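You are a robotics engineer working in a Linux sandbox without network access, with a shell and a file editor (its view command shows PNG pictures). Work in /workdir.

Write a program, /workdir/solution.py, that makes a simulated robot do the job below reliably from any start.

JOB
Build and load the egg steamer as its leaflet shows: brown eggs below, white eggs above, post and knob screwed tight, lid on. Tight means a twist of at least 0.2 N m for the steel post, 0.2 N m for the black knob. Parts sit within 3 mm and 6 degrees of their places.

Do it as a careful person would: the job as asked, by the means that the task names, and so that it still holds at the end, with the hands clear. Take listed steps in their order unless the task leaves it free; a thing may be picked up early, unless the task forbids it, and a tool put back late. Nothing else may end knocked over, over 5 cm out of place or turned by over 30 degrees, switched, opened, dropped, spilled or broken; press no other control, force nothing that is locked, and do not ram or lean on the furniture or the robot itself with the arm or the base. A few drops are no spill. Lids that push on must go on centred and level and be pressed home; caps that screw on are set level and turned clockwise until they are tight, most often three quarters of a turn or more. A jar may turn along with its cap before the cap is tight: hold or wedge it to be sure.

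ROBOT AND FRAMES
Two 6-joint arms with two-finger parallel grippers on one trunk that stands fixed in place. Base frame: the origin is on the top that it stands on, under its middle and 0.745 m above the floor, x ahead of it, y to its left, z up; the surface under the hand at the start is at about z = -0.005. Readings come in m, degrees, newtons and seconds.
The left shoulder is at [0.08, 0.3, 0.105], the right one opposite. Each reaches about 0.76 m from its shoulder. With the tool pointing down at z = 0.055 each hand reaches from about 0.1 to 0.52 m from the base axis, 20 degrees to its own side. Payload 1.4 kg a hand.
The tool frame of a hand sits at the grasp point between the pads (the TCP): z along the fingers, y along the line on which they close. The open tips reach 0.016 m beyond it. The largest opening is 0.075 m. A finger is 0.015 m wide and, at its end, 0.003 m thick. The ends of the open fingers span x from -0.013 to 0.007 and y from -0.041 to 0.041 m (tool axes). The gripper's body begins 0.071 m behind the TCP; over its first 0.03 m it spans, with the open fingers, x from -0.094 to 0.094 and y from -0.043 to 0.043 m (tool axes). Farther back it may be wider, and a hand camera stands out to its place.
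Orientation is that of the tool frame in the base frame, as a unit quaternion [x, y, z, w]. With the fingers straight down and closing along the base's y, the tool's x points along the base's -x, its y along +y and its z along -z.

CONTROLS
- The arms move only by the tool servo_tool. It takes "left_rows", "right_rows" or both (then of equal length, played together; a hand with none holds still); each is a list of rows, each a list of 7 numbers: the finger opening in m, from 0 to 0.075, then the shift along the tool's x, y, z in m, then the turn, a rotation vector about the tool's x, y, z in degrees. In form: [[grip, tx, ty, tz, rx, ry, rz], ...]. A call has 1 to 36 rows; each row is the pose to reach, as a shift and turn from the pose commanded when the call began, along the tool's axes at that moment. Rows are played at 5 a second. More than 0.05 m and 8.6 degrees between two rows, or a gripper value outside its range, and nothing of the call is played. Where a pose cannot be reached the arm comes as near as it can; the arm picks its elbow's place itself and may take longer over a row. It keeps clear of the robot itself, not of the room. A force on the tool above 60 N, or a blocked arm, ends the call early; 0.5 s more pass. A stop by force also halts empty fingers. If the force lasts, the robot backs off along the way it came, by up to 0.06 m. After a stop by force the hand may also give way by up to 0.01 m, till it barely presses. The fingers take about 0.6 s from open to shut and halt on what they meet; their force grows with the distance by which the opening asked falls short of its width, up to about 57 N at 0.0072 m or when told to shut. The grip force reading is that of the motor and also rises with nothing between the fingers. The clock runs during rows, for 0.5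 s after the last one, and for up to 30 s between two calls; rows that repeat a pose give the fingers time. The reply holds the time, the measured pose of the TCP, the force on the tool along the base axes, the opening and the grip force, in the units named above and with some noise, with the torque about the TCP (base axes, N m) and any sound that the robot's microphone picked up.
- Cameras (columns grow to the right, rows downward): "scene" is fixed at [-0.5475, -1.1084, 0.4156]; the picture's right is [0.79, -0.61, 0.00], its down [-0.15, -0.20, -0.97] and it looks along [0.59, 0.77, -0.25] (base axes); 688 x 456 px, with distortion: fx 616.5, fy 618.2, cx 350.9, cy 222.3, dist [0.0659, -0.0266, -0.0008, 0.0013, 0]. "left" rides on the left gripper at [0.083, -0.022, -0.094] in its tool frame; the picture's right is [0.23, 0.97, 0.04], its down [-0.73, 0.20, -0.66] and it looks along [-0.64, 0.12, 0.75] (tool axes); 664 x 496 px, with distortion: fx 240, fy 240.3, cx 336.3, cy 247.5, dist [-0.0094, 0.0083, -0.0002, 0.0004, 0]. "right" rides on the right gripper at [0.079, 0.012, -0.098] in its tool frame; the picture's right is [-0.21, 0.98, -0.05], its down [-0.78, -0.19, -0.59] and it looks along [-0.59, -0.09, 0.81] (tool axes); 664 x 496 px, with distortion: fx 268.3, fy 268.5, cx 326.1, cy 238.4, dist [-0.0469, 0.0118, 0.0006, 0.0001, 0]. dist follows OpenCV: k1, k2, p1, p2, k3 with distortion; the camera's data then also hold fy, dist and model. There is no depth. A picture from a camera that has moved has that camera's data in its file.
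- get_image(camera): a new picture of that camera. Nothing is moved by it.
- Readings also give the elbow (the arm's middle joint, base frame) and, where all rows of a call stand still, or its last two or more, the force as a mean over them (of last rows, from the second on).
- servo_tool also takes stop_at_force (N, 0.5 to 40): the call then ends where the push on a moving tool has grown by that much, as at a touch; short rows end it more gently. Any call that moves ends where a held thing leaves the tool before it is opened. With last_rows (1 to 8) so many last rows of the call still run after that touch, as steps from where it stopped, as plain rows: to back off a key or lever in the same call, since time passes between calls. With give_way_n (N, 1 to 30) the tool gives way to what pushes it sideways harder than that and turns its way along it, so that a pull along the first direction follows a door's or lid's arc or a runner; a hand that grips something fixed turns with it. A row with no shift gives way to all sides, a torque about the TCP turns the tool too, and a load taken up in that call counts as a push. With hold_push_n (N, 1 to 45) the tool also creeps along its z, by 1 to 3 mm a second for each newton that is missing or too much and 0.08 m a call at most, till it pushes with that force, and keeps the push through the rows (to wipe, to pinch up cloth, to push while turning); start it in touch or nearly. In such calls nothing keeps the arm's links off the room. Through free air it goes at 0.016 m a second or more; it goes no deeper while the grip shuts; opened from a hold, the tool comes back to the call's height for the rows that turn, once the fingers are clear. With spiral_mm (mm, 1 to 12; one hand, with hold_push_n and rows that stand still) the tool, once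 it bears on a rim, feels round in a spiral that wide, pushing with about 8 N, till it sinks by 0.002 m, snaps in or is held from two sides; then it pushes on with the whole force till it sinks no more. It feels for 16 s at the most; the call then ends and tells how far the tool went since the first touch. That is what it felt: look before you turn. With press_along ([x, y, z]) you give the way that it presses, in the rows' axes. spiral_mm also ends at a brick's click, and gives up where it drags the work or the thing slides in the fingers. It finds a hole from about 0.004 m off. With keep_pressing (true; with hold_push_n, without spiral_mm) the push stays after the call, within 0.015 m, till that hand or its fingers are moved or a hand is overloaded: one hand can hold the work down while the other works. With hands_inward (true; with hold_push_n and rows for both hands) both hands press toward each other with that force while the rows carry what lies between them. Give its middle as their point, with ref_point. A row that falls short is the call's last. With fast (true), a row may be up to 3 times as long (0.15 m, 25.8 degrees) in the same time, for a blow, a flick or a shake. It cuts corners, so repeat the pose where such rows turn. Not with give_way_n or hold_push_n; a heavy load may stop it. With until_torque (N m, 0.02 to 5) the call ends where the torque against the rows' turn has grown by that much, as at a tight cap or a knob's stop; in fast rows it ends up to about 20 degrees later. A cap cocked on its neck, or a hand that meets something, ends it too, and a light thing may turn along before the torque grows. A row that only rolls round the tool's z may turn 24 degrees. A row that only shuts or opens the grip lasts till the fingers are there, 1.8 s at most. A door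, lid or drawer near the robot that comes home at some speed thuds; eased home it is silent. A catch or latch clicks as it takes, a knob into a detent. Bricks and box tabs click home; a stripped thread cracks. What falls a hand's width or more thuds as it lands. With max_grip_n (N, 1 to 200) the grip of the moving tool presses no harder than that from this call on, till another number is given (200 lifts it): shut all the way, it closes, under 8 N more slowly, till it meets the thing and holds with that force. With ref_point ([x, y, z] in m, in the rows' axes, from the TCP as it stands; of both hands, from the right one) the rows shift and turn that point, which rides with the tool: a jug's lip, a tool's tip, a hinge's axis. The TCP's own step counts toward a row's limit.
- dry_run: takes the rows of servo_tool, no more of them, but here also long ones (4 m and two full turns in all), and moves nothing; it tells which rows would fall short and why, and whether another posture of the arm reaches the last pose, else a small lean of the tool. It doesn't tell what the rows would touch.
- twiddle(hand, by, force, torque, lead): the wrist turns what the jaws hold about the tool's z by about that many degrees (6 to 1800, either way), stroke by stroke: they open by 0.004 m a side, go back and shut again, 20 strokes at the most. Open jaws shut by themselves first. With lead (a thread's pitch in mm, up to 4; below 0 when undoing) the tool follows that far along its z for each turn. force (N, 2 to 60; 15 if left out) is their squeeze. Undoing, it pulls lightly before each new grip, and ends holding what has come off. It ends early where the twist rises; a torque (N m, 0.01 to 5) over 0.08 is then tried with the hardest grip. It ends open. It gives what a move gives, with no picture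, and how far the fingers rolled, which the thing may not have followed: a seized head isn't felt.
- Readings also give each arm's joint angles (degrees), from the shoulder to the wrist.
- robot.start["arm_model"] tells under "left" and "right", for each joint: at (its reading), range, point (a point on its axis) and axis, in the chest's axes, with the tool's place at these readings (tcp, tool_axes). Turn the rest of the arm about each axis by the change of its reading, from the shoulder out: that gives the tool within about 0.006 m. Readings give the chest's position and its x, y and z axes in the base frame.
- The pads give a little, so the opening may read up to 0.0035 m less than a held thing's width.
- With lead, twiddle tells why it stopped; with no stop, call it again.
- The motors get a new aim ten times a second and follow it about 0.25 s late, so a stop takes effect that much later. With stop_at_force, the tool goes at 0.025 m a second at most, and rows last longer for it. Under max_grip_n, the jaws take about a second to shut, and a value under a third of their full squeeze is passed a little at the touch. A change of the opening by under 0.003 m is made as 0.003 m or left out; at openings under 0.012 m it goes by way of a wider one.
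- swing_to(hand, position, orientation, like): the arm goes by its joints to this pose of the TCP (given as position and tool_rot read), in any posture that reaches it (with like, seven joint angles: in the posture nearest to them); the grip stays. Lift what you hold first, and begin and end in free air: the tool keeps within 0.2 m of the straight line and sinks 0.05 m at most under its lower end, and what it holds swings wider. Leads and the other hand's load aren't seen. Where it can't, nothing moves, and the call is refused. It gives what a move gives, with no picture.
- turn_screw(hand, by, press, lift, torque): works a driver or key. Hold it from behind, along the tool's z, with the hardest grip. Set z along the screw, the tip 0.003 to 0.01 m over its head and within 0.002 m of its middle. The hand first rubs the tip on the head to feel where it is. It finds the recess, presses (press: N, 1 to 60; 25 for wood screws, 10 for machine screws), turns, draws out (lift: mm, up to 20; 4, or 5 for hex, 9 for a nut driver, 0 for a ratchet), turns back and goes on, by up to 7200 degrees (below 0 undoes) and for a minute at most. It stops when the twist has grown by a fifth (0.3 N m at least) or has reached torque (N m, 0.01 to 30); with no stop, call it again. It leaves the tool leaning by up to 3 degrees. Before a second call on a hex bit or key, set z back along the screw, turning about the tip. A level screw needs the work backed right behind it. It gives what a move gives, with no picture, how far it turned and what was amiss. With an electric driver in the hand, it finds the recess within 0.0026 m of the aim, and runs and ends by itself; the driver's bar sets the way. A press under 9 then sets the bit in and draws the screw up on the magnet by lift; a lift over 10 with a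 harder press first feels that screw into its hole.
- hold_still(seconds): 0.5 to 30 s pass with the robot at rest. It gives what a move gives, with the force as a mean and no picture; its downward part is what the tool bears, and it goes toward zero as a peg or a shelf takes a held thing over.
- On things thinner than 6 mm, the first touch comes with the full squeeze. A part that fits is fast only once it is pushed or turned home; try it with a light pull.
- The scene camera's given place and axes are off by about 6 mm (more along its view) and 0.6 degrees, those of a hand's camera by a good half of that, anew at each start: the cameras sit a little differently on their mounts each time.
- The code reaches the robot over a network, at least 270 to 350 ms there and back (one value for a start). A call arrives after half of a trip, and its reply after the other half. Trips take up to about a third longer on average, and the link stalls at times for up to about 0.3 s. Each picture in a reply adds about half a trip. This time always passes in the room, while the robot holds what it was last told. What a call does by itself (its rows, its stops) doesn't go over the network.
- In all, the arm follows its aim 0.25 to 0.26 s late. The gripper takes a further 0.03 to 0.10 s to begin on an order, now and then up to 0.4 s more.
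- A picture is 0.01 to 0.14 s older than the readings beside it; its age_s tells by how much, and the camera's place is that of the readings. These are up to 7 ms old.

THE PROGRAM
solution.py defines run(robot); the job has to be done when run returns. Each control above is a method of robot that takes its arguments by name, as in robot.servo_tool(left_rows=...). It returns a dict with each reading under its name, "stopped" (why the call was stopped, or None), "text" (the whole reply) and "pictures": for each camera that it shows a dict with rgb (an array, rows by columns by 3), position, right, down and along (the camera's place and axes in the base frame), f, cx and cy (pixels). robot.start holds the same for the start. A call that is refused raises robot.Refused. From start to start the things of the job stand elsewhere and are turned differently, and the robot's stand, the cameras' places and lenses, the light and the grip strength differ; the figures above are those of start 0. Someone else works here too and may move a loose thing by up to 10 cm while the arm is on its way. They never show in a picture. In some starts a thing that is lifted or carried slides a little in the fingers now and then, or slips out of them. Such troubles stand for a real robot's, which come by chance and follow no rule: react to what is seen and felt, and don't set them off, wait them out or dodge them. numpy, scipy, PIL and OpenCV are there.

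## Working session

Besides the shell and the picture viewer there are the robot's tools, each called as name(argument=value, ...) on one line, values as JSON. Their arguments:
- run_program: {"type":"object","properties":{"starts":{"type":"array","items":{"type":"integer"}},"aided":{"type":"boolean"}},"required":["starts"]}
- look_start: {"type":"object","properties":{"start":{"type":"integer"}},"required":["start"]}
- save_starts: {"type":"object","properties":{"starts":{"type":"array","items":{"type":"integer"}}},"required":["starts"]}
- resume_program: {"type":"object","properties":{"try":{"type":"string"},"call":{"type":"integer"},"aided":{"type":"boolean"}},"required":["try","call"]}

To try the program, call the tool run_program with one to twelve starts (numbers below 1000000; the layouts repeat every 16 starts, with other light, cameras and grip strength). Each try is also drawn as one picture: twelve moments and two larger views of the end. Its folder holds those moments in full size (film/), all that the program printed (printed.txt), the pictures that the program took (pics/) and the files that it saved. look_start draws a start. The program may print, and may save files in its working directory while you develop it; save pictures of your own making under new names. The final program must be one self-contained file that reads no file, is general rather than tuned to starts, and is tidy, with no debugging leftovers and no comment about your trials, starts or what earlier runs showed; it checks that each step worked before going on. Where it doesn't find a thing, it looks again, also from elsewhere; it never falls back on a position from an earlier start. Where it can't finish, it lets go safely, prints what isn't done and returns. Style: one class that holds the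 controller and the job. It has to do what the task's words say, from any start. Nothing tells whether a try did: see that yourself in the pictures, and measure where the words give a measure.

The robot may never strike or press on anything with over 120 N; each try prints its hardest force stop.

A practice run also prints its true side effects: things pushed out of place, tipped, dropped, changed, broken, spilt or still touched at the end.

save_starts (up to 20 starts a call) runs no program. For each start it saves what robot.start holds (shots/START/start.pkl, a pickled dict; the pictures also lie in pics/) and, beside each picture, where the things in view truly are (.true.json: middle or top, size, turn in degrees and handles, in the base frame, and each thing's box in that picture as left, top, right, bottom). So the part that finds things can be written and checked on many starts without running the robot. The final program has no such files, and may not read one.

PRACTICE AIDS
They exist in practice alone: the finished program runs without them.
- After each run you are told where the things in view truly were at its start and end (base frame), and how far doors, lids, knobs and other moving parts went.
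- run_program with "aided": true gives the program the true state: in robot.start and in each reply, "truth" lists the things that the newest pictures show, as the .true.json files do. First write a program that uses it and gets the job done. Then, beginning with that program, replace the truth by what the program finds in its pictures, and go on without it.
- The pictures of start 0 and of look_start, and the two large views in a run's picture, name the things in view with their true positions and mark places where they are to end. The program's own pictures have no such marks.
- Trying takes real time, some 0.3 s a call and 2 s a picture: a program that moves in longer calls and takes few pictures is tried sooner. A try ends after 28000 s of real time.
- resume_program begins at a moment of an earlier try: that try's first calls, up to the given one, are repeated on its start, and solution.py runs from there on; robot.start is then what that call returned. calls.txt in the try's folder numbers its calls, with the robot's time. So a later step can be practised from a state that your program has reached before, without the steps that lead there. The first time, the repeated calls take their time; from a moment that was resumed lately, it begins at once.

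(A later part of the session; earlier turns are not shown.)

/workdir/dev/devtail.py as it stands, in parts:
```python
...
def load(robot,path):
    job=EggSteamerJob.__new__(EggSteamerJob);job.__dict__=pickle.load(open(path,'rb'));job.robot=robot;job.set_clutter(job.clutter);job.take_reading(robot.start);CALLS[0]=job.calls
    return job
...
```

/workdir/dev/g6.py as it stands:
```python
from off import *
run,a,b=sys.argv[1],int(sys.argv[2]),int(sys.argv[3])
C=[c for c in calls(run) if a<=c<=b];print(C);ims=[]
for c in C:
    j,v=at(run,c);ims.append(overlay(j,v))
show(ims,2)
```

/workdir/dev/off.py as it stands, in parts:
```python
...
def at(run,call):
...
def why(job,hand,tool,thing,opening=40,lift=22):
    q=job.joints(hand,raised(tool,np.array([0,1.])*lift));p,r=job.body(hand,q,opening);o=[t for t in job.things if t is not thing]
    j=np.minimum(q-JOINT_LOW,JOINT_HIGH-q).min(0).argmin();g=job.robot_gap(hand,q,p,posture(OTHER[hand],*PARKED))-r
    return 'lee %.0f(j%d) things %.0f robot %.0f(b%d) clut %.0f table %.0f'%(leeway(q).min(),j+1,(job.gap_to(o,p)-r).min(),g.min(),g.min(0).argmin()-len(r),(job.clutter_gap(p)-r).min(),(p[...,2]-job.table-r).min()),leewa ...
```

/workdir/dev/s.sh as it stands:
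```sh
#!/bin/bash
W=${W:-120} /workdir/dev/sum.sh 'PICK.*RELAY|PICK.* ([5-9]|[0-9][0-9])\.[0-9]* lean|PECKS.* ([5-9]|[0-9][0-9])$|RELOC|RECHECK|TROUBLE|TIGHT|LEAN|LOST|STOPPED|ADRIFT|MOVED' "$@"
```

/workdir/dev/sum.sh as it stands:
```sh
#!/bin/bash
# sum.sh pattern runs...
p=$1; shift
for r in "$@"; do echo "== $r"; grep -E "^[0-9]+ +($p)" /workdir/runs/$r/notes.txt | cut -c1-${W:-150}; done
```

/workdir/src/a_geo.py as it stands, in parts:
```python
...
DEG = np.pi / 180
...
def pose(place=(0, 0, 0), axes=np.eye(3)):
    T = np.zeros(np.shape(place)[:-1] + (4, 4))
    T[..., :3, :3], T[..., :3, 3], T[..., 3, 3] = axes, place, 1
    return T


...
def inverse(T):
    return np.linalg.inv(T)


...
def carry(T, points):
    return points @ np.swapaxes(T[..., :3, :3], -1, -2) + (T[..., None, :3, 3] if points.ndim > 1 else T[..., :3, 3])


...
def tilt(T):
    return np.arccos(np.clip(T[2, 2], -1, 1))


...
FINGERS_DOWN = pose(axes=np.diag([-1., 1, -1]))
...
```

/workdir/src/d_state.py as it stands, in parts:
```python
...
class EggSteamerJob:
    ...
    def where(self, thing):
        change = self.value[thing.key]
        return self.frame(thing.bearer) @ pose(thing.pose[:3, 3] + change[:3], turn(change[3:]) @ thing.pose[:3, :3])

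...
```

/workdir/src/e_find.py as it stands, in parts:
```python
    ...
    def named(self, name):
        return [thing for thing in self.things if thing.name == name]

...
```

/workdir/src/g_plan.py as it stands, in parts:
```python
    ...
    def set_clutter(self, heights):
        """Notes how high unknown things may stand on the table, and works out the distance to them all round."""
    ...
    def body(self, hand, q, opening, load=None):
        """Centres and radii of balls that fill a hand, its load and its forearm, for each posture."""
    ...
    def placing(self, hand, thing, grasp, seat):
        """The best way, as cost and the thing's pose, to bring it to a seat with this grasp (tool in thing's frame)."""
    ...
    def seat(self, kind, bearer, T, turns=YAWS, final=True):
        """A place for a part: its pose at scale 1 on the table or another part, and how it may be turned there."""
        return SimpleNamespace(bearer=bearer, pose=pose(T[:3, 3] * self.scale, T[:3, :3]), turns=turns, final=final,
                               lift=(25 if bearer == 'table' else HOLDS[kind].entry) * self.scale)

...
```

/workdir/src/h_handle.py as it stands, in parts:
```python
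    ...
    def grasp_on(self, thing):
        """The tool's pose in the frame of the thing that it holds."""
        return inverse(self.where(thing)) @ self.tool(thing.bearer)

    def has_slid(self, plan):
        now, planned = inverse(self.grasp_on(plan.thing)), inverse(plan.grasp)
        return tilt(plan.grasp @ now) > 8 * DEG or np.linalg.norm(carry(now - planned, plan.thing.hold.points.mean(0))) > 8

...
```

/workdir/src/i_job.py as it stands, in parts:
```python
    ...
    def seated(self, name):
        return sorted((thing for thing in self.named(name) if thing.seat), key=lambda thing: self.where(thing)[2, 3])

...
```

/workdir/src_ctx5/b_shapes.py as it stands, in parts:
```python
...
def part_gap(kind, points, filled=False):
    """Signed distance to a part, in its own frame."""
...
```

```bash
cd /workdir; dev/s.sh 028_start47 026_start56 | cut -c1-130; W=130 dev/sum.sh 'ASKED|PICK' 028_start47 | head -40
```

```text
== 028_start47
623 PICK brown egg left 9.83 lean 8.00 
666 LEAN [1 2 3 4] 2.2/1 0.3/1 4.0/4 ov 657
701 LEAN [2 4 3 3] 0.0/1 0.6/1 0.8/1 ov 692
1036 TIGHT black knob 0.33
1089 TROUBLE the white egg has slipped 
1143 LEAN [2 4 2 4] 9.9/9 0.6/0 1.9/1 ov 1136
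1180 LEAN [0 4 3 3] 1.3/1 0.9/0 1.6/2 ov 1173
1197 MOVED steamer base [0.307, 0.015, 0.022] [-3.  3.  0.] 0
1197 MOVED egg rack [0.306, 0.014, 0.104] [-3.  4.  0.] 0
1197 MOVED glass collar [0.307, 0.014, 0.065] [-3.  4.  0.] 0
1197 MOVED egg rack [0.306, 0.015, 0.034] [-3.  3.  0.] 0
1197 MOVED brown egg [0.328, 0.044, 0.047] [-5.  5.  0.] 14
1197 MOVED brown egg [0.321, -0.02, 0.047] [-1.  4.  0.] 1
1197 MOVED white egg [0.314, -0.024, 0.117] [-1.  4.  0.] 2
1197 MOVED white egg [0.335, 0.039, 0.117] [-4.  6.  1.] 0
1197 MOVED steel post [0.307, 0.015, 0.082] [-3.  3.  0.] 0
1197 MOVED black knob [0.306, 0.015, 0.125] [-3.  3.  0.] 0
1199 MOVED steamer base [0.304, 0.019, 0.022] [-11.  -5.   0.] 0
1199 MOVED egg rack [0.304, 0.018, 0.104] [-11.  -4.   0.] 0
1199 MOVED glass collar [0.304, 0.018, 0.065] [-10.  -4.   0.] 0
1199 MOVED egg rack [0.303, 0.018, 0.034] [-10.  -4.   0.] 0
1199 MOVED brown egg [0.265, 0.021, 0.047] [-11.  -4.   0.] 7
1199 MOVED brown egg [0.324, 0.049, 0.047] [-12.  -4.   0.] 21
1199 MOVED brown egg [0.32, -0.016, 0.047] [-11.  -4.   0.] 4
1199 MOVED white egg [0.313, -0.019, 0.117] [-13.  -6.   0.] 26
1199 MOVED white egg [0.267, 0.028, 0.117] [-11.  -3.   0.] 9
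1199 MOVED white egg [0.331, 0.045, 0.117] [-12.  -5.   0.] 19
1199 MOVED steel post [0.304, 0.019, 0.082] [-11.  -5.   0.] 0
1199 MOVED black knob [0.304, 0.019, 0.125] [-11.  -5.   0.] 0
1200 LOST STEAMER
1214 TROUBLE the left hand touches something 
1214 TROUBLE the left arm has no free way 
1231 MOVED glass lid [0.339, -0.228, 0.044] [  1.   8. -11.] 0
1232 MOVED glass lid [0.34, -0.22, 0.033] [-4. 10.  0.] 0
1233 MOVED glass lid [0.336, -0.21, 0.033] [11. 19.  0.] 0
1236 RELOCATE glass lid [ 393.61 -355.17   32.86] 0
1261 LOST STEAMER
1316 TROUBLE the glass lid does not go on 
1319 STOPPED [-13.63  -2.8  106.58  29.32  -1.15   2.34] [-59.56 -32.45  99.95  86.     0.02   0.13]
1321 TROUBLE the left hand was stopped: stopped in row 21 (left hand): the held thing left the tool; the commanded pose 
1324 RELOCATE glass lid [440.82 303.44  32.89] 0
1346 LOST STEAMER
1399 TROUBLE the glass lid does not go on 
== 026_start56
55 STOPPED [-19.09 -30.2  140.2   55.3    5.9   33.51] [ 60.57 -32.62 100.42  85.7    0.28   0.65]
57 TROUBLE the right hand was stopped: stopped in row 4 (right hand): the held thing left the tool; the commanded pose i
60 RELOCATE egg rack [ 213.16 -343.58    4.14] 0
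95 PICK steel post right 4.38 lean 90.00 RELAY
116 MOVED steel post [0.237, -0.334, 0.009] [ 4.  1. -1.] 92
142 PECKS steel post 6
266 TIGHT steel post 0.34
359 PICK brown egg left 15.92 lean 90.00 
365 RELOCATE brown egg [242.35 -77.2   48.8 ] 0
379 RECHECK brown egg 0.92 ov 367 ov 379
403 MOVED brown egg [0.244, -0.075, 0.055] [-2.  3. -3.] 5
410 PICK brown egg left 7.84 lean 90.00 
494 LEAN [2 3 4 4] 5.6/5 1.6/2 0.5/0 ov 484
537 LEAN [3 3 3 4] 1.2/1 0.8/0 2.4/2 ov 526
822 MOVED brown egg [0.243, -0.072, 0.052] [ 2. -3.  0.] 1
822 MOVED brown egg [0.261, -0.133, 0.052] [-3. -4.  0.] 0
834 TIGHT black knob 0.32
929 TROUBLE the white egg has slipped 
956 LEAN [1 4 4 1] 3.1/4 0.7/1 33.4/33 ov 946
992 LEAN [2 3 4 4] 4.1/4 0.8/1 0.6/1 ov 982
1006 TROUBLE the white egg has slipped 
1036 LEAN [2 4 4 3] 1.6/1 0.1/1 7.3/8 ov 1024
1075 LEAN [2 4 4 3] 1.3/1 2.4/2 0.8/1 ov 1068
1087 STOPPED [-12.99 -12.31 122.39  36.71 -13.19 -24.99] [ 59.98 -30.87  98.28  85.79  -0.01  -0.02]
1089 TROUBLE the right hand was stopped: stopped in row 4 (right hand): the held thing left the tool; the commanded pose
1092 RELOCATE glass lid [ 388.49 -349.     36.41] 0
== 028_start47
503 ASKED left [ 25.4  173.88  24.06] [-0.02  0.14 -0.99] 95.92 -0.24 ..xxxxxxxxxxx..xx.xx left hand would fall short: row 19, 20,
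504 ASKED left [ 24.69 174.29  24.06] [ 0.12  0.06 -0.99] 23.92 -1.64 ..xxxxxxxxxxxxxxxxxx left hand would fall short: row 14, 19,
505 ASKED left [ 25.33 174.57  24.11] [-0.  0. -1.] 17.95 -2.07 ..xxxxxxxxxxxxxxxxxx left hand would fall short: row 14, 19, 20, 2
506 ASKED left [ 25.33 174.57  24.11] [-0.  0. -1.] 101.95 -4.42 ..xxxxxxxxxxxxxxxxxx left hand would fall short: row 19, 20, 21, 
507 ASKED left [ 25.33 174.57  24.11] [-0.  0. -1.] 11.95 -5.50 ..xxxxxxxxxxxxxxxxxx left hand would fall short: row 13, 19, 20, 2
508 ASKED left [ 24.65 174.43  24.06] [ 0.13  0.03 -0.99] 11.93 -5.85 ..xxxxxxxxxxxxxxxxxx left hand would fall short: row 13, 19,
509 ASKED left [ 25.76 170.43  23.56] [-0.02  0.14 -0.99] 95.92 2.85 ............x....... left hand would fall short: row 29 (row 
510 ASKED left [ 25.99 174.78  24.06] [-0.14 -0.04 -0.99] 17.97 -6.35 ..xxxxxxxxxxxxxxxxxx left hand would fall short: row 14, 19,
511 ASKED left [ 25.33 174.57  24.11] [-0.  0. -1.] 23.95 -5.16 ..xxxxxxxxxxxxxxxxxx left hand would fall short: row 14, 19, 20, 2
512 ASKED left [ 25.54 173.91  24.06] [-0.05  0.13 -0.99] 107.93 -6.56 ..xxxxxxxxxxxxxxxxxx left hand would fall short: row 19, 20
513 ASKED left [ 25.96 174.85  24.06] [-0.13 -0.05 -0.99] 23.97 -5.57 ..xxxxxxxxxxxxxxxxxx left hand would fall short: row 14, 19,
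514 ASKED left [ 22.   173.49  24.12] [-0.  0. -1.] 17.95 1.26 ..xxxxxxxxxxxxxxxxxx left hand would fall short: row 14, 19, 20, 21
515 ASKED left [ 26.59 175.13  23.91] [-0.25 -0.11 -0.96] 24.00 -7.74 ..xxxxxxxxxxxxxxxxxx left hand would fall short: row 14, 19,
516 ASKED left [ 25.33 174.57  24.11] [-0.  0. -1.] 107.95 -8.28 ..xxxxxxxxxxxxxxxxxx left hand would fall short: row 19, 20, 21, 
517 ASKED left [ 21.37 173.29  23.58] [ 0.13  0.04 -0.99] 17.93 0.88 ..xxxxxxxxxxxxxxxxxx left hand would fall short: row 14, 19, 
518 ASKED left [ 25.33 174.57  24.11] [-0.  0. -1.] 5.95 -8.93 ..xxxxxxxxxxxxxxxxxx left hand would fall short: row 13, 19, 20, 21
519 ASKED left [ 26.19 170.5   23.56] [-0.03  0.14 -0.99] 101.93 -0.08 ..xxxxxxxxxxxxxxxxxx left hand would fall short: row 19, 20
520 ASKED left [ 26.05 171.15  24.1 ] [-0.  0. -1.] 101.95 -0.99 ..xxx....x.xx...x..x left hand would fall short: row 19, 20, 21, 
521 ASKED left [ 21.52 172.88  23.58] [ 0.12  0.06 -0.99] 23.92 -1.65 ..xxxxxxxxxxxxxxxxxx left hand would fall short: row 14, 19,
522 ASKED left [ 21.9  173.85  24.12] [-0.  0. -1.] 11.95 -2.07 ..xxxxxxxxxxxxxxxxxx left hand would fall short: row 13, 19, 20, 2
523 ASKED left [ 21.25 173.71  23.58] [ 0.13  0.03 -0.99] 11.93 -2.46 ..xxxxxxxxxxxxxxxxxx left hand would fall short: row 13, 19,
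524 ASKED left [ 22.69 173.72  24.55] [-0.14 -0.04 -0.99] 17.97 -3.06 ..xxxxxxxxxxxxxxxxxx left hand would fall short: row 14, 19,
525 ASKED left [ 25.18 175.25  24.06] [ 0.03 -0.13 -0.99] 101.97 -10.28 ..xxxxxxxxxxxxxxxxxx left hand would fall short: row 19, 2
526 ASKED left [ 26.61 170.61  23.56] [-0.05  0.13 -0.99] 107.93 -3.26 ..xxxxxxxxxxxxxxxxxx left hand would fall short: row 19, 20
527 ASKED left [ 26.01 174.71  24.06] [-0.14 -0.03 -0.99] 11.97 -10.38 ..xxxxxxxxxxxxxxxxxx left hand would fall short: row 13, 19
528 ASKED left [ 25.32 170.41  23.56] [-0.    0.14 -0.99] 89.92 -3.65 .................... every row is in reach
529 ASKED left [ 26.41 171.24  24.1 ] [-0.  0. -1.] 107.95 -4.95 ..xxxxxxxxxxxxxxxxxx left hand would fall short: row 19, 20, 21, 
530 ASKED left [ 21.85 174.21  24.12] [-0.  0. -1.] 5.95 -5.45 ..xxxxxxxxxxxxxxxxxx left hand would fall short: row 13, 19, 20, 21
531 ASKED left [ 23.51 173.76  24.88] [-0.25 -0.11 -0.96] 24.00 -4.67 ..xxxxxxxxxxx..xxxxx left hand would fall short: row 14, 19,
532 ASKED left [ 25.33 174.57  24.11] [-0.  0. -1.] 95.95 -8.69 ..xxx.......x...x..x left hand would fall short: row 19, 20, 21, 2
533 ASKED left [ 22.62 174.    24.55] [-0.14 -0.03 -0.99] 11.97 -6.99 ..xxxxxxxxxxxxxxxxxx left hand would fall short: row 13, 19,
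534 ASKED left [ 25.9  171.86  24.54] [ 0.03 -0.13 -0.99] 101.97 -6.88 ...xxxxxxxxxx...xx.x left hand would fall short: row 20, 21
535 ASKED left [ 22.13 173.15  24.12] [-0.  0. -1.] 23.95 -5.61 ..xxxxxxxxxxx..xxxx. left hand would fall short: row 14, 19, 20, 2
536 ASKED left [ 25.33 174.57  24.11] [-0.  0. -1.] 113.95 -12.02 ..xxxxxxxxxxxxxxxxxx left hand would fall short: row 19, 20, 21,
537 ASKED left [ 26.64 174.99  23.91] [-0.27 -0.08 -0.96] 17.99 -11.93 ..xxxxxxxxxxxxxxxxxx left hand would fall short: row 14, 19
538 ASKED left [ 26.75 171.37  24.1 ] [-0.  0. -1.] 113.95 -8.82 ..xxxxxxxxxxxxxxxxxx left hand would fall short: row 19, 20, 21, 
539 ASKED left [ 23.44 173.96  24.88] [-0.27 -0.08 -0.96] 17.99 -8.73 ..xxxxxxxxxxxxxxxxxx left hand would fall short: row 14, 19,
540 ASKED left [ 22.8  173.44  24.55] [-0.13 -0.05 -0.99] 23.97 -6.48 ..xxxxxxxxxxx..x.xx. left hand would fall short: row 14, 19,
541 ASKED left [ 21.83 174.57  24.12] [-0.  0. -1.] -0.05 -8.98 ..xxxxxxxxxxxxxxxxxx left hand would fall short: row 13, 19, 20, 2
```

```bash
cd /workdir; awk '$1>=1181 && $1<=1236' runs/028_start47/notes.txt | grep -v 'MOVED [be]\|MOVED white\|MOVED steel\|MOVED glass c\|est white\|sight white\|egg rack' | cut -c1-200
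```

```text
1181 SAVED 18_c1181_t2071.8
1181 STEP the lid 2071.80 00:21:06 MB 240 cpu 90.32
1181 PICK glass lid left 0.40 lean 32.00 
1181 path 0 1176.04 True True
1182 path 0 1408.52 True True
1184  sight glass lid 0.30 0.85 0.62 1.14
1184  sight glass lid 2.50 0.85 0.62 0.48
1184  sight glass lid 8 0.86 0.61 0.23
1184 look left [True]
1184   est glass lid [467.97  31.48  32.88] z0 -7.0 tilt 0.0 true ([470.0, 31.0, 33.0], 0, 88.0, [-8.0, 74.0])
1184 path 0 169.44 True True
1186  sight glass lid 0.30 0.81 0.70 0.10
1186  sight glass lid 2.50 0.81 0.70 0.08
1186  sight glass lid 8 0.81 0.70 0.07
1186 look left [True]
1186   est glass lid [467.99  31.43  32.88] z0 -7.0 tilt 0.0 true ([470.0, 31.0, 33.0], 0, 88.0, [-8.0, 74.0])
1187 approach [ 0.95 -0.65  1.3 ] dq [ 0.11 -0.2   0.2  -0.52  0.31 -0.15] sag [-0.09  0.07 -0.22 -0.05  0.07 -0.35] F [0.4, 0.1, 1.2]
1188 glide [-0.81 -0.15 -0.74] dq [-0.2   0.06 -0.    0.13 -0.49 -0.36] F [-0.6, 0.5, 1.1]
1189 approach [-1.01  0.13 -0.31] dq [-0.17 -0.13  0.22 -0.   -0.37 -0.02] sag [-0.18  0.24 -0.39  0.39 -0.19 -0.22] F [0.1, 0.3, 1.6]
1190 approach [0.49 1.36 1.44] dq [ 0.25 -0.1  -0.15  0.24  0.24 -0.01] sag [-0.04  0.35 -0.57  0.4   0.12 -0.2 ] F [-0.4, 1.2, 1.9]
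1191 approach [ 1.12 -1.12 -0.92] dq [-0.02  0.49 -0.57  0.18  0.05 -0.08] sag [-0.25  0.44 -0.45  0.19 -0.08 -0.19] F [1.6, 0.7, 1.5]
1192 approach [-0.92 -0.46  0.61] dq [-0.13 -0.23  0.25 -0.13 -0.05  0.11] sag [-0.23  0.02  0.03  0.04 -0.13 -0.12] F [-2.4, 1.3, 0.1]
1193 approach [-0.23 -0.16  1.31] dq [-0.05 -0.23  0.13 -0.1  -0.06 -0.  ] sag [-0.12  0.22 -0.18  0.15 -0.09 -0.22] F [0.4, -0.5, 1.4]
1194  sight glass lid 0.30 0.82 0.78 0.42
1194  sight glass lid 2.50 0.82 0.78 0.41
1194  sight glass lid 8 0.82 0.78 0.39
1194 look left [True]
1194   est glass lid [467.95  31.46  32.88] z0 -7.0 tilt 0.0 true ([470.0, 31.0, 33.0], 0, 88.0, [-8.0, 74.0])
1195 approach [ 0.26 -0.15 -2.14] dq [ 0.01  0.47 -0.35  0.24 -0.02 -0.26] sag [-0.08  0.42 -0.29  0.24 -0.04 -0.22] F [2.2, -0.6, 2.1]
1196 gripped 27.40 27.49 44.30
1197 MOVED steamer base [0.307, 0.015, 0.022] [-3.  3.  0.] 0
1197 glide [ -2.83   9.35 -18.31] dq [-0.01  0.86  1.97 -0.26 -2.15  0.31] F [-2.9, 2.5, -10.4]
1198  sight glass lid 0.30 0.78 0.66 0.58
1198  sight glass lid 2.50 0.77 0.66 0.17
1198  sight glass lid 8 0.75 0.66 0.05
1198 look left [True]
1198   est glass lid [464.71  42.45  40.42] z0 0.6 tilt 2.7 true ([467.0, 43.0, 39.0], 3, 89.0, [-7.0, 85.0])
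1198 path 0 1202.01 True True
1199 MOVED steamer base [0.304, 0.019, 0.022] [-11.  -5.   0.] 0
1200  sight glass lid 0.30 0.19 0.66 1.02
1200  sight glass lid 2.50 0.39 0.65 2.54
1200  sight glass lid 8 0.43 0.65 0.50
1200  sight glass lid 9 0.41 0.85 0.22
1200 look left [None, None, None, None, None, False, False, False]
1200   est glass lid [301.78  17.99 191.18] z0 151.3 tilt 1.8 true ([303.0, 19.0, 187.0], 3, 91.0, [140.0, 235.0])
1200   est steamer base [303.98  15.13  13.9 ] z0 -7.1 tilt 0.0 true ([293.0, 14.0, 22.0], 0, -155.0, [-8.0, 52.0])
1200   est glass collar [304.38  15.05  66.12] z0 26.3 tilt 0.1 true ([294.0, 14.0, 65.0], 0, -143.0, [25.0, 104.0])
1200 LOST STEAMER
1200 path 0 1169.98 True True
1201 path 0 1025.58 True True
1204 path 0 886.60 True True
1206 path 0 668.52 True True
1208 rethink steamer base [0.4  0.35 0.35 0.35 0.35 0.35]
1208 path 0 999.78 True True
1209 path 0 2359.96 True True
1212  sight glass lid 0.30 0.20 0.66 1.28
1212  sight glass lid 2.50 0.30 0.71 3.00
1212  sight glass lid 8 0.32 0.71 0.31
1212  sight glass lid 9 0.38 0.86 0.93
1212 look left [False, None, None, None, None, None, None, None]
1212   est glass lid [ 256.64 -204.28   45.28] z0 6.4 tilt 12.5 true ([262.0, -203.0, 46.0], 10, -13.0, [-14.0, 106.0])
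1212   est steamer base [303.98  15.13  13.9 ] z0 -7.1 tilt 0.0 true ([293.0, 14.0, 22.0], 0, -155.0, [-8.0, 52.0])
1212   est glass collar [304.32  15.34  66.12] z0 26.3 tilt 0.1 true ([294.0, 14.0, 65.0], 0, -143.0, [25.0, 104.0])
1213 glide [-54.21  85.28 -10.33] dq [  0.3   -7.33   6.82 -12.53   3.79  -2.13] F [0.5, 1.0, 18.9]
1214 approach [-52.6   84.74   3.44] dq [  0.86  -7.45   5.26 -10.77   5.17  -2.68] sag [-0.08  0.42 -0.29  0.24 -0.04 -0.22] F [-0.7, 1.0, 20.5]
1214 TROUBLE the left hand touches something 
1214 path 499 531.28 False False
1214 TROUBLE the left arm has no free way 
1214 path 0 519.66 True True
1216  sight glass lid 0.30 0.04 0.70 1.22
1216  sight glass lid 2.50 0.11 0.71 1.55
1216  sight glass lid 8 0.13 0.71 0.16
1216  sight glass lid 9 0.17 0.92 1.97
1216 look left [False, None, None, None, None, None, None, None]
1216   est glass lid [ 322.36 -235.23   43.48] z0 9.2 tilt 30.6 true ([314.0, -235.0, 49.0], 13, -41.0, [-16.0, 114.0])
1216   est steamer base [303.98  15.13  13.9 ] z0 -7.1 tilt 0.0 true ([293.0, 14.0, 22.0], 0, -155.0, [-8.0, 52.0])
1216   est glass collar [304.32  15.34  66.12] z0 26.3 tilt 0.1 true ([294.0, 14.0, 65.0], 0, -143.0, [25.0, 104.0])
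1217 glide [-82.85 140.17 -14.74] dq [ -0.46 -10.01   4.7  -37.23   4.58 -31.48] F [-4.5, 3.3, 23.6]
1218 approach [-82.6  140.43  -6.67] dq [ -0.79 -10.35   4.7  -36.38   3.36 -32.22] sag [-0.08  0.42 -0.29  0.24 -0.04 -0.22] F [-4.1, 3.2, 24.4]
1219 approach [-70.62 142.73  -7.82] dq [ -0.15 -10.91   6.27 -38.18   1.67 -32.27] sag [ 0.59  2.   -2.    2.   -2.    2.  ] F [-4.4, 3.9, 26.8]
1220 approach [-63.62 143.65  -8.84] dq [  0.12  -9.25   3.22 -37.1    0.36 -32.  ] sag [ 0.72  2.   -2.    2.   -2.    2.  ] F [-3.9, 3.9, 25.9]
1221 approach [-63.32 143.63  -9.37] dq [  0.02  -8.5    1.8  -36.33  -0.14 -31.61] sag [ 0.61  2.   -2.    2.   -2.    2.  ] F [-3.9, 1.9, 25.8]
1222 approach [-62.32 144.07 -10.61] dq [ -0.01  -7.66   0.32 -35.58  -0.62 -31.44] sag [ 0.6   2.   -2.    2.   -1.88  2.  ] F [-4.2, 3.0, 26.0]
1223  sight glass lid 0.30 0.04 0.69 1.01
1223  sight glass lid 2.50 0.07 0.67 1.37
1223  sight glass lid 8 0.06 0.66 0.45
1223  sight glass lid 9 0.12 0.92 0.53
1223 look left [False, None, None, None, None]
1223   est glass lid [ 346.82 -226.32   32.34] z0 -1.4 tilt 32.1 true ([338.0, -227.0, 45.0], 10, -43.0, [-14.0, 103.0])
1223   est steamer base [303.98  15.13  13.9 ] z0 -7.1 tilt 0.0 true ([293.0, 14.0, 22.0], 0, -155.0, [-8.0, 52.0])
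1223   est glass collar [304.32  15.34  66.12] z0 26.3 tilt 0.1 true ([294.0, 14.0, 65.0], 0, -143.0, [25.0, 104.0])
1224 approach [-62.53 143.84  -9.29] dq [ -0.03  -7.75   0.32 -35.49  -0.63 -31.15] sag [ 0.61  2.   -2.    2.   -1.35  2.  ] F [-4.7, 3.9, 26.4]
1225 approach [-62.33 142.86  -8.49] dq [  0.    -9.05   2.9  -37.06  -0.42 -31.02] sag [ 0.64  2.   -2.    2.   -0.82  2.  ] F [-2.6, 1.5, 25.9]
1226 approach [-62.64 142.78  -8.8 ] dq [ -0.06  -9.94   4.78 -38.06  -0.54 -30.98] sag [ 0.63  2.   -2.    2.   -0.46  2.  ] F [-3.7, 1.9, 26.1]
1227 approach [-63.23 143.28  -9.29] dq [ -0.05 -10.12   5.19 -38.1   -0.43 -30.88] sag [ 0.68  2.   -2.    2.   -0.01  2.  ] F [-4.3, 2.4, 26.2]
1228 approach [-62.83 142.49  -8.89] dq [ -0.02  -9.96   4.85 -38.11  -0.32 -30.74] sag [ 0.73  2.   -2.    2.    0.36  2.  ] F [-2.9, 2.4, 26.5]
1229 approach [-62.81 143.27  -3.29] dq [ -0.    -9.22   2.58 -36.26  -0.43 -30.72] sag [ 0.75  2.   -2.    2.    0.64  2.  ] F [-4.9, 4.2, 28.1]
1231 MOVED glass lid [0.339, -0.228, 0.044] [  1.   8. -11.] 0
1232 MOVED glass lid [0.34, -0.22, 0.033] [-4. 10.  0.] 0
1232 glide [ -3.04  10.11 -25.98] dq [ 0.38 -0.04  4.62 -2.24  0.66 -0.02] F [-1.0, -0.4, 4.2]
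1232 PICK glass lid right 0.48 lean 40.00 
1232 path 0 2337.75 True True
1233 MOVED glass lid [0.336, -0.21, 0.033] [11. 19.  0.] 0
1234 path 0 674.28 True True
1236  sight glass lid 0.30 0.00 0.54 0.00
1236  sight glass lid 2.50 0.00 0.54 0.00
1236  sight glass lid 8 0.00 0.54 0.00
1236  sight glass lid 9 0.04 0.54 2.38
1236 look right [False]
1236   est glass lid [ 393.61 -355.17   32.86] z0 -7.0 tilt 0.0 true ([347.0, -191.0, 33.0], 0, -42.0, [-8.0, 74.0])
1236 RELOCATE glass lid [ 393.61 -355.17   32.86] 0
1236 path 0 307.39 True True
```

```bash
cd /workdir/dev; export OMP_NUM_THREADS=1 OPENBLAS_NUM_THREADS=1; cat > t9.py <<'E'
from off import *
for c in (1198,1200,1208,1212):
    j,v=at('028_start47',c);j.set_clutter(pickle.load(open(sorted(glob.glob('../runs/028_start47/job*'))[-1],'rb'))['clutter'])
    lid=j.named('glass lid')[0];seat=j.seat('lid',j.seated('glass collar')[0],pose(Z*68.6));g=j.grasp_on(lid)
    cost,T=j.placing('left',lid,g,seat);print(c,cost,g[:3,3],tilt(g@FINGERS_DOWN)/DEG,j.errand.seat.pose[:3,3],why(j,'left',T@g,lid,50,60)[0])
    p,r=j.body('left',j.q['left'][None],50);print((part_gap('lid',carry(inverse(j.where(lid)),p[0])/j.scale)*j.scale-r).min(),j.has_slid(j.errand))
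E
python3 t9.py; python3 g6.py 028_start47 1198 1208
```

```text
1198 inf [-3.57  2.72 77.13] 31.59701827254595 [ 0.    0.   71.98] lee 19(j4) things 17 robot 146(b-9) clut 205 table 168
-1.5586311814954732 False
1200 inf [-3.72  2.58 77.36] 30.955351889754805 [ 0.    0.   71.98] lee 18(j4) things 17 robot 144(b-9) clut 205 table 168
-1.4087516980693648 False
1208 inf [-3.72  2.58 77.36] 30.955351889754805 [ 0.    0.   71.98] lee 18(j4) things 17 robot 144(b-9) clut 205 table 168
-1.4087516980693424 False
1212 inf [-3.72  2.58 77.36] 30.955351889754805 [ 304.97 -282.61    0.  ] lee -1(j4) things 17 robot 145(b-9) clut 202 table 168
-1.40875169806935 False
[1198, 1200, 1204, 1206, 1208]
```

View /workdir/dev/m.png

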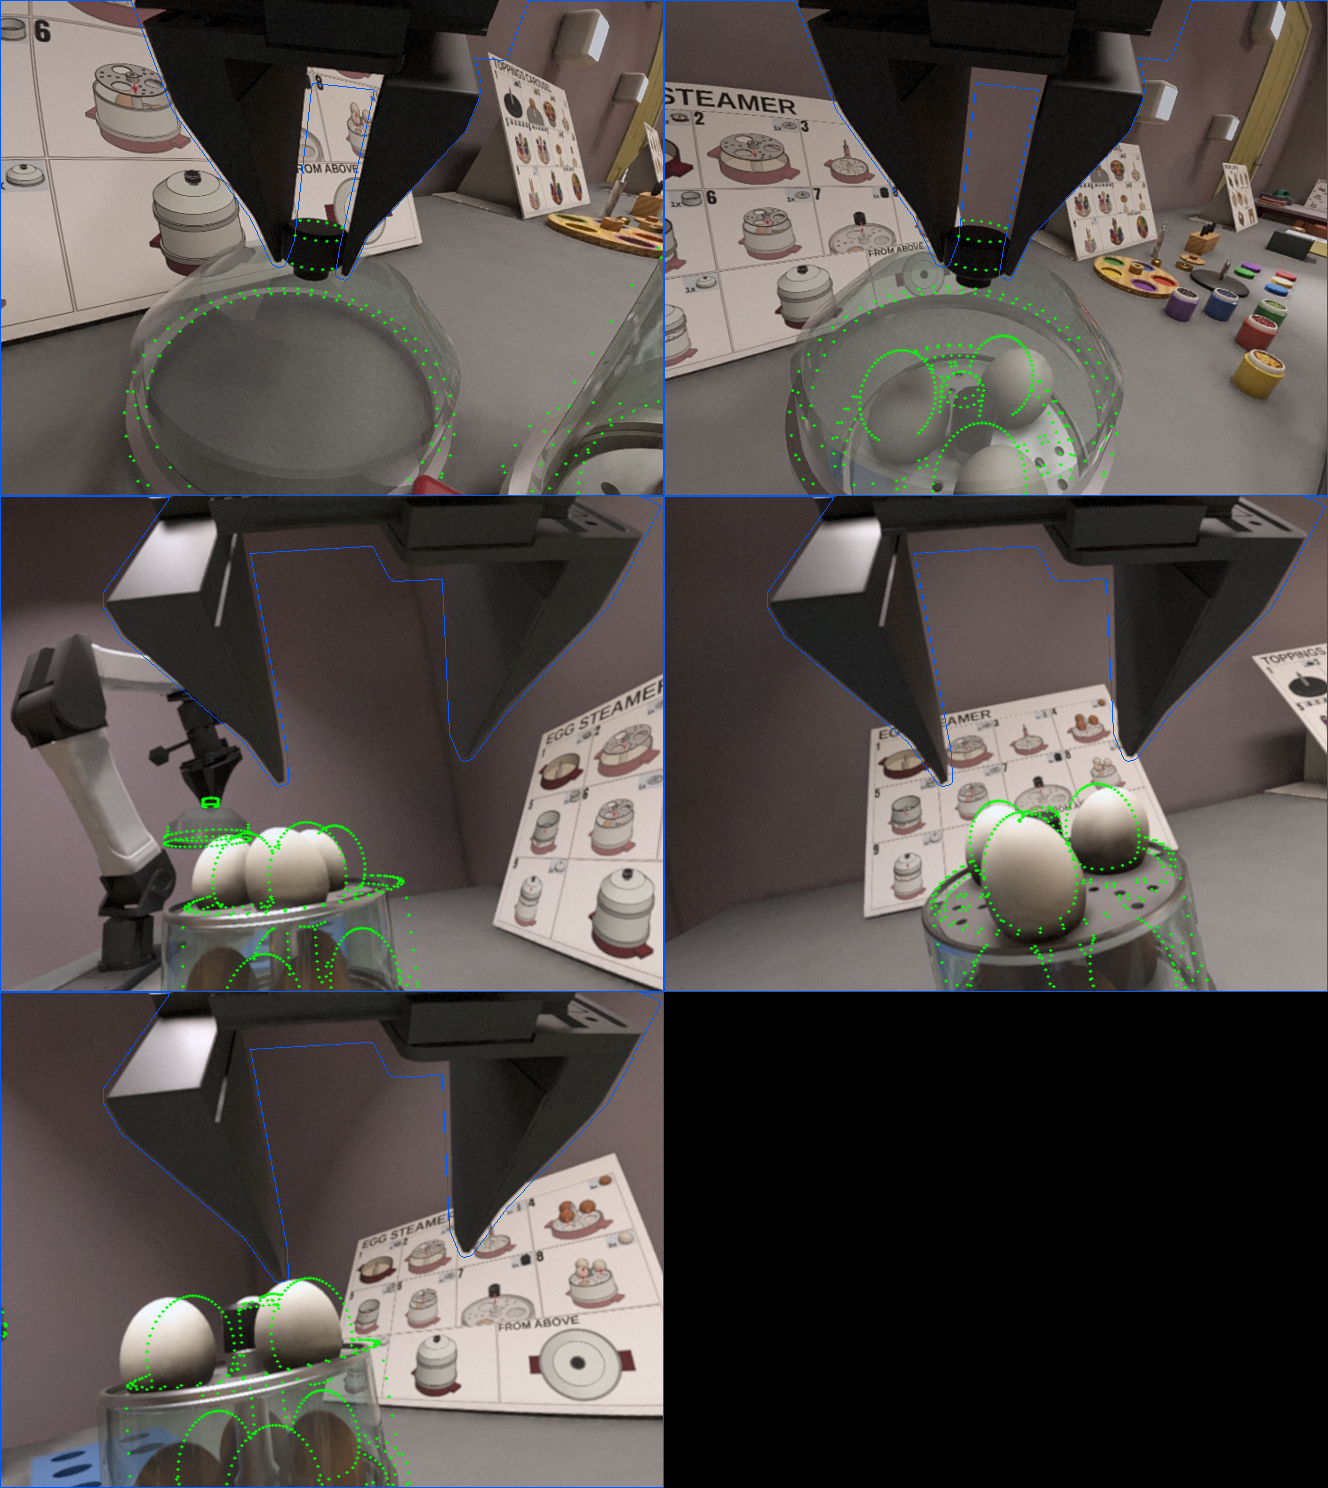

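```bash
cd /workdir; f() { echo "== $1"; awk -v a=$2 -v b=$3 '$1>=a && $1<=b' runs/$1/notes.txt | grep -v 'egg rack\|collar\|steamer base\|path\|ASKED' | sed 's/dq.*F/F/' | cut -c1-140; }; f 028_start47 1080 1093 | grep -v 'sight' ; f 026_start56 919 932 | grep -v sight;  f 026_start56 1001 1008
```

```text
== 028_start47
1080 approach [ 1.75 -0.48  0.86] F [-0.2, 0.3, 1.0]
1081 glide [ 0.33 -0.53  0.38] F [0.4, 0.5, 1.7]
1082 approach [-0.04 -0.26  0.44] F [1.6, 0.6, 1.3]
1083 look left [True]
1083   est white egg [428.73 191.79  21.8 ] z0 21.8 tilt 0.7 true ([431.0, 191.0, 20.0], 0, 167.0, [-8.0, 48.0])
1084 approach [-0.11  0.19 -0.19] F [0.4, 0.3, 2.0]
1085 gripped 43.20 43.64 11.70
1086 glide [-1.62  0.34 -4.29] F [0.6, -0.1, -3.2]
1087 look left [True]
1087   est white egg [426.59 192.    67.07] z0 67.1 tilt 1.1 true ([429.0, 191.0, 65.0], 1, 167.0, [37.0, 94.0])
1089 look left [True, None, True, None, True, True]
1089   est white egg [308.65 -17.65 140.06] z0 140.1 tilt 12.0 true ([312.0, -21.0, 138.0], 4, 151.0, [108.0, 168.0])
1089   est white egg [268.37  27.42 118.85] z0 118.9 tilt 0.0 true ([270.0, 27.0, 117.0], 1, -160.0, [88.0, 146.0])
1089 TROUBLE the white egg has slipped 
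1090 glide [-0.6   0.96 -3.35] F [-2.0, 3.4, -2.7]
1092 look left [True, None, True, None, True, True]
1092   est white egg [311.59 -22.7  142.67] z0 142.7 tilt 4.2 true ([315.0, -25.0, 140.0], 15, 152.0, [105.0, 175.0])
1092   est white egg [268.64  27.24 118.86] z0 118.9 tilt 0.1 true ([270.0, 27.0, 117.0], 1, -160.0, [88.0, 146.0])
1093 glide [-1.75 -0.45 -3.01] F [3.8, -4.8, 2.8]
== 026_start56
919 look right [True]
919   est white egg [352.37 -44.95  18.56] z0 18.6 tilt 97.2 true ([353.0, -44.0, 19.0], 96, 175.0, [-10.0, 49.0])
920 approach [ 1.49 -0.06  1.26] F [0.3, 1.3, 1.4]
921 glide [ 0.42 -0.56 -0.47] F [-0.3, 0.1, 1.4]
922 approach [-0.04 -0.48 -0.04] F [-2.3, 0.4, 1.4]
923 look right [True]
923   est white egg [352.73 -45.28  18.6 ] z0 18.6 tilt 96.7 true ([353.0, -44.0, 19.0], 96, 175.0, [-10.0, 49.0])
924 approach [ 0.85 -0.69 -0.33] F [1.3, 0.4, 2.1]
925 gripped 40.90 41.66 8.80
926 glide [ 0.35 -0.9  -3.42] F [0.4, 0.9, -1.6]
927 look right [True]
927   est white egg [352.19 -46.13  61.78] z0 61.8 tilt 95.5 true ([353.0, -44.0, 63.0], 96, 175.0, [33.0, 93.0])
929 look right [True, None, True, None, True, None, True]
929   est white egg [ 191.97 -108.65  136.94] z0 136.9 tilt 31.1 true ([194.0, -107.0, 139.0], 3, 0.0, [110.0, 167.0])
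929   est white egg [252.83 -79.53 118.44] z0 118.4 tilt 0.2 true ([254.0, -77.0, 119.0], 4, -120.0, [90.0, 147.0])
929   est white egg [ 248.24 -142.62  118.5 ] z0 118.5 tilt 0.2 true ([249.0, -141.0, 119.0], 1, -31.0, [91.0, 146.0])
929 TROUBLE the white egg has slipped 
930 glide [-0.75 -1.92 -4.34] F [2.3, -1.9, -3.7]
932 look right [True, None, True, True, True, None, True]
932   est white egg [ 194.14 -103.99  139.56] z0 139.6 tilt 0.6 true ([196.0, -101.0, 140.0], 33, 12.0, [106.0, 175.0])
932   est white egg [253.66 -79.71 118.43] z0 118.4 tilt 0.2 true ([254.0, -77.0, 119.0], 4, -120.0, [90.0, 147.0])
932   est white egg [ 248.98 -142.85  118.48] z0 118.5 tilt 0.2 true ([249.0, -141.0, 119.0], 1, -31.0, [91.0, 146.0])
== 026_start56
1001 approach [ 0.19  0.26 -1.02] F [-0.9, -0.1, 0.1]
1002 gripped 40.90 41.67 13.50
1003 glide [ 0.69  0.54 -3.49] F [-2.2, -2.0, -3.5]
1004  sight white egg 0.30 0.88 0.68 1.00
1004 look right [True]
1004   est white egg [254.26 -77.93 162.47] z0 162.5 tilt 3.0 true ([254.0, -77.0, 164.0], 4, -120.0, [135.0, 193.0])
1006  sight white egg 0.30 0.65 0.52 0.05
1006  sight white egg 2.50 0.71 0.52 0.28
1006  sight white egg 8 0.77 0.52 0.25
1006  sight white egg 9 0.74 0.60 0.11
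1006  sight white egg 0.30 0.89 0.95 4.03
1006  sight white egg 0.30 0.89 0.63 0.70
1006 look right [True, None, None, None, None, True, True]
1006   est white egg [251.11 -81.08 142.9 ] z0 142.9 tilt 9.9 true ([254.0, -78.0, 143.0], 2, -120.0, [115.0, 171.0])
1006   est white egg [ 247.91 -141.61  117.84] z0 117.8 tilt 0.8 true ([249.0, -141.0, 119.0], 1, -31.0, [91.0, 146.0])
1006   est white egg [ 195.68 -105.98  117.84] z0 117.8 tilt 1.1 true ([196.0, -105.0, 119.0], 1, -4.0, [91.0, 146.0])
1006 TROUBLE the white egg has slipped 
1007 glide [ 0.28 -0.69 -1.37] F [1.8, 2.7, 0.5]
```

```bash
cd /workdir && ls && wc -l src/* && cat build.sh && cat dev/ed.py && cat dev/s.sh
```

```text
__pycache__
build.sh
dev
pics
runs
shots
solution.py
src
src_ctx1
src_ctx2
src_ctx3
src_ctx4
src_ctx5
start0
   130 src/a_geo.py
   211 src/b_shapes.py
   235 src/c_vision.py
    38 src/c_work.py
   280 src/d_state.py
   184 src/e_find.py
   137 src/f_move.py
   294 src/g_plan.py
   330 src/h_handle.py
   208 src/i_job.py
     4 src/z_run.py
  2051 total
#!/bin/bash
# build.sh [experiment file]: dev build; without argument the final file
cd /workdir
if [ -n "$1" ]; then cat src/[a-x]_*.py dev/devtail.py "$1" > solution.py; else cat src/[a-z]_*.py | grep -v '^ *note(' > solution.py; fi
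python3 -m py_compile solution.py && wc -l solution.py
import glob,re
def files(f): return [f] if '/' in f else sorted(glob.glob(f'/workdir/src/{f}*.py'))+sorted(glob.glob('/workdir/src/*.py'))
def sub(f,a,b,n=1):
    for f in files(f):
        s=open(f).read()
        if a in s: return open(f,'w').write(s.replace(a,b,n))
    print('NOT FOUND',a[:80])
def method(f,name,new):
    "replace a method or function by name"
    for f in files(f):
        s=open(f).read()
        m=re.search(r'^( *)def '+name+r'\(.*?(?=\n\n(?:\1|)\S|\n\n\n|\n*\Z)',s,re.S|re.M)
        if m: return open(f,'w').write(s[:m.start()]+new.strip('\n')+s[m.end():] if new else s[:m.start()].rstrip('\n')+s[m.end():])
    print('NO METHOD',name)
#!/bin/bash
W=${W:-120} /workdir/dev/sum.sh 'PICK.*RELAY|PICK.* ([5-9]|[0-9][0-9])\.[0-9]* lean|PECKS.* ([5-9]|[0-9][0-9])$|RELOC|RECHECK|TROUBLE|TIGHT|LEAN|LOST|STOPPED|ADRIFT|MOVED' "$@"
```

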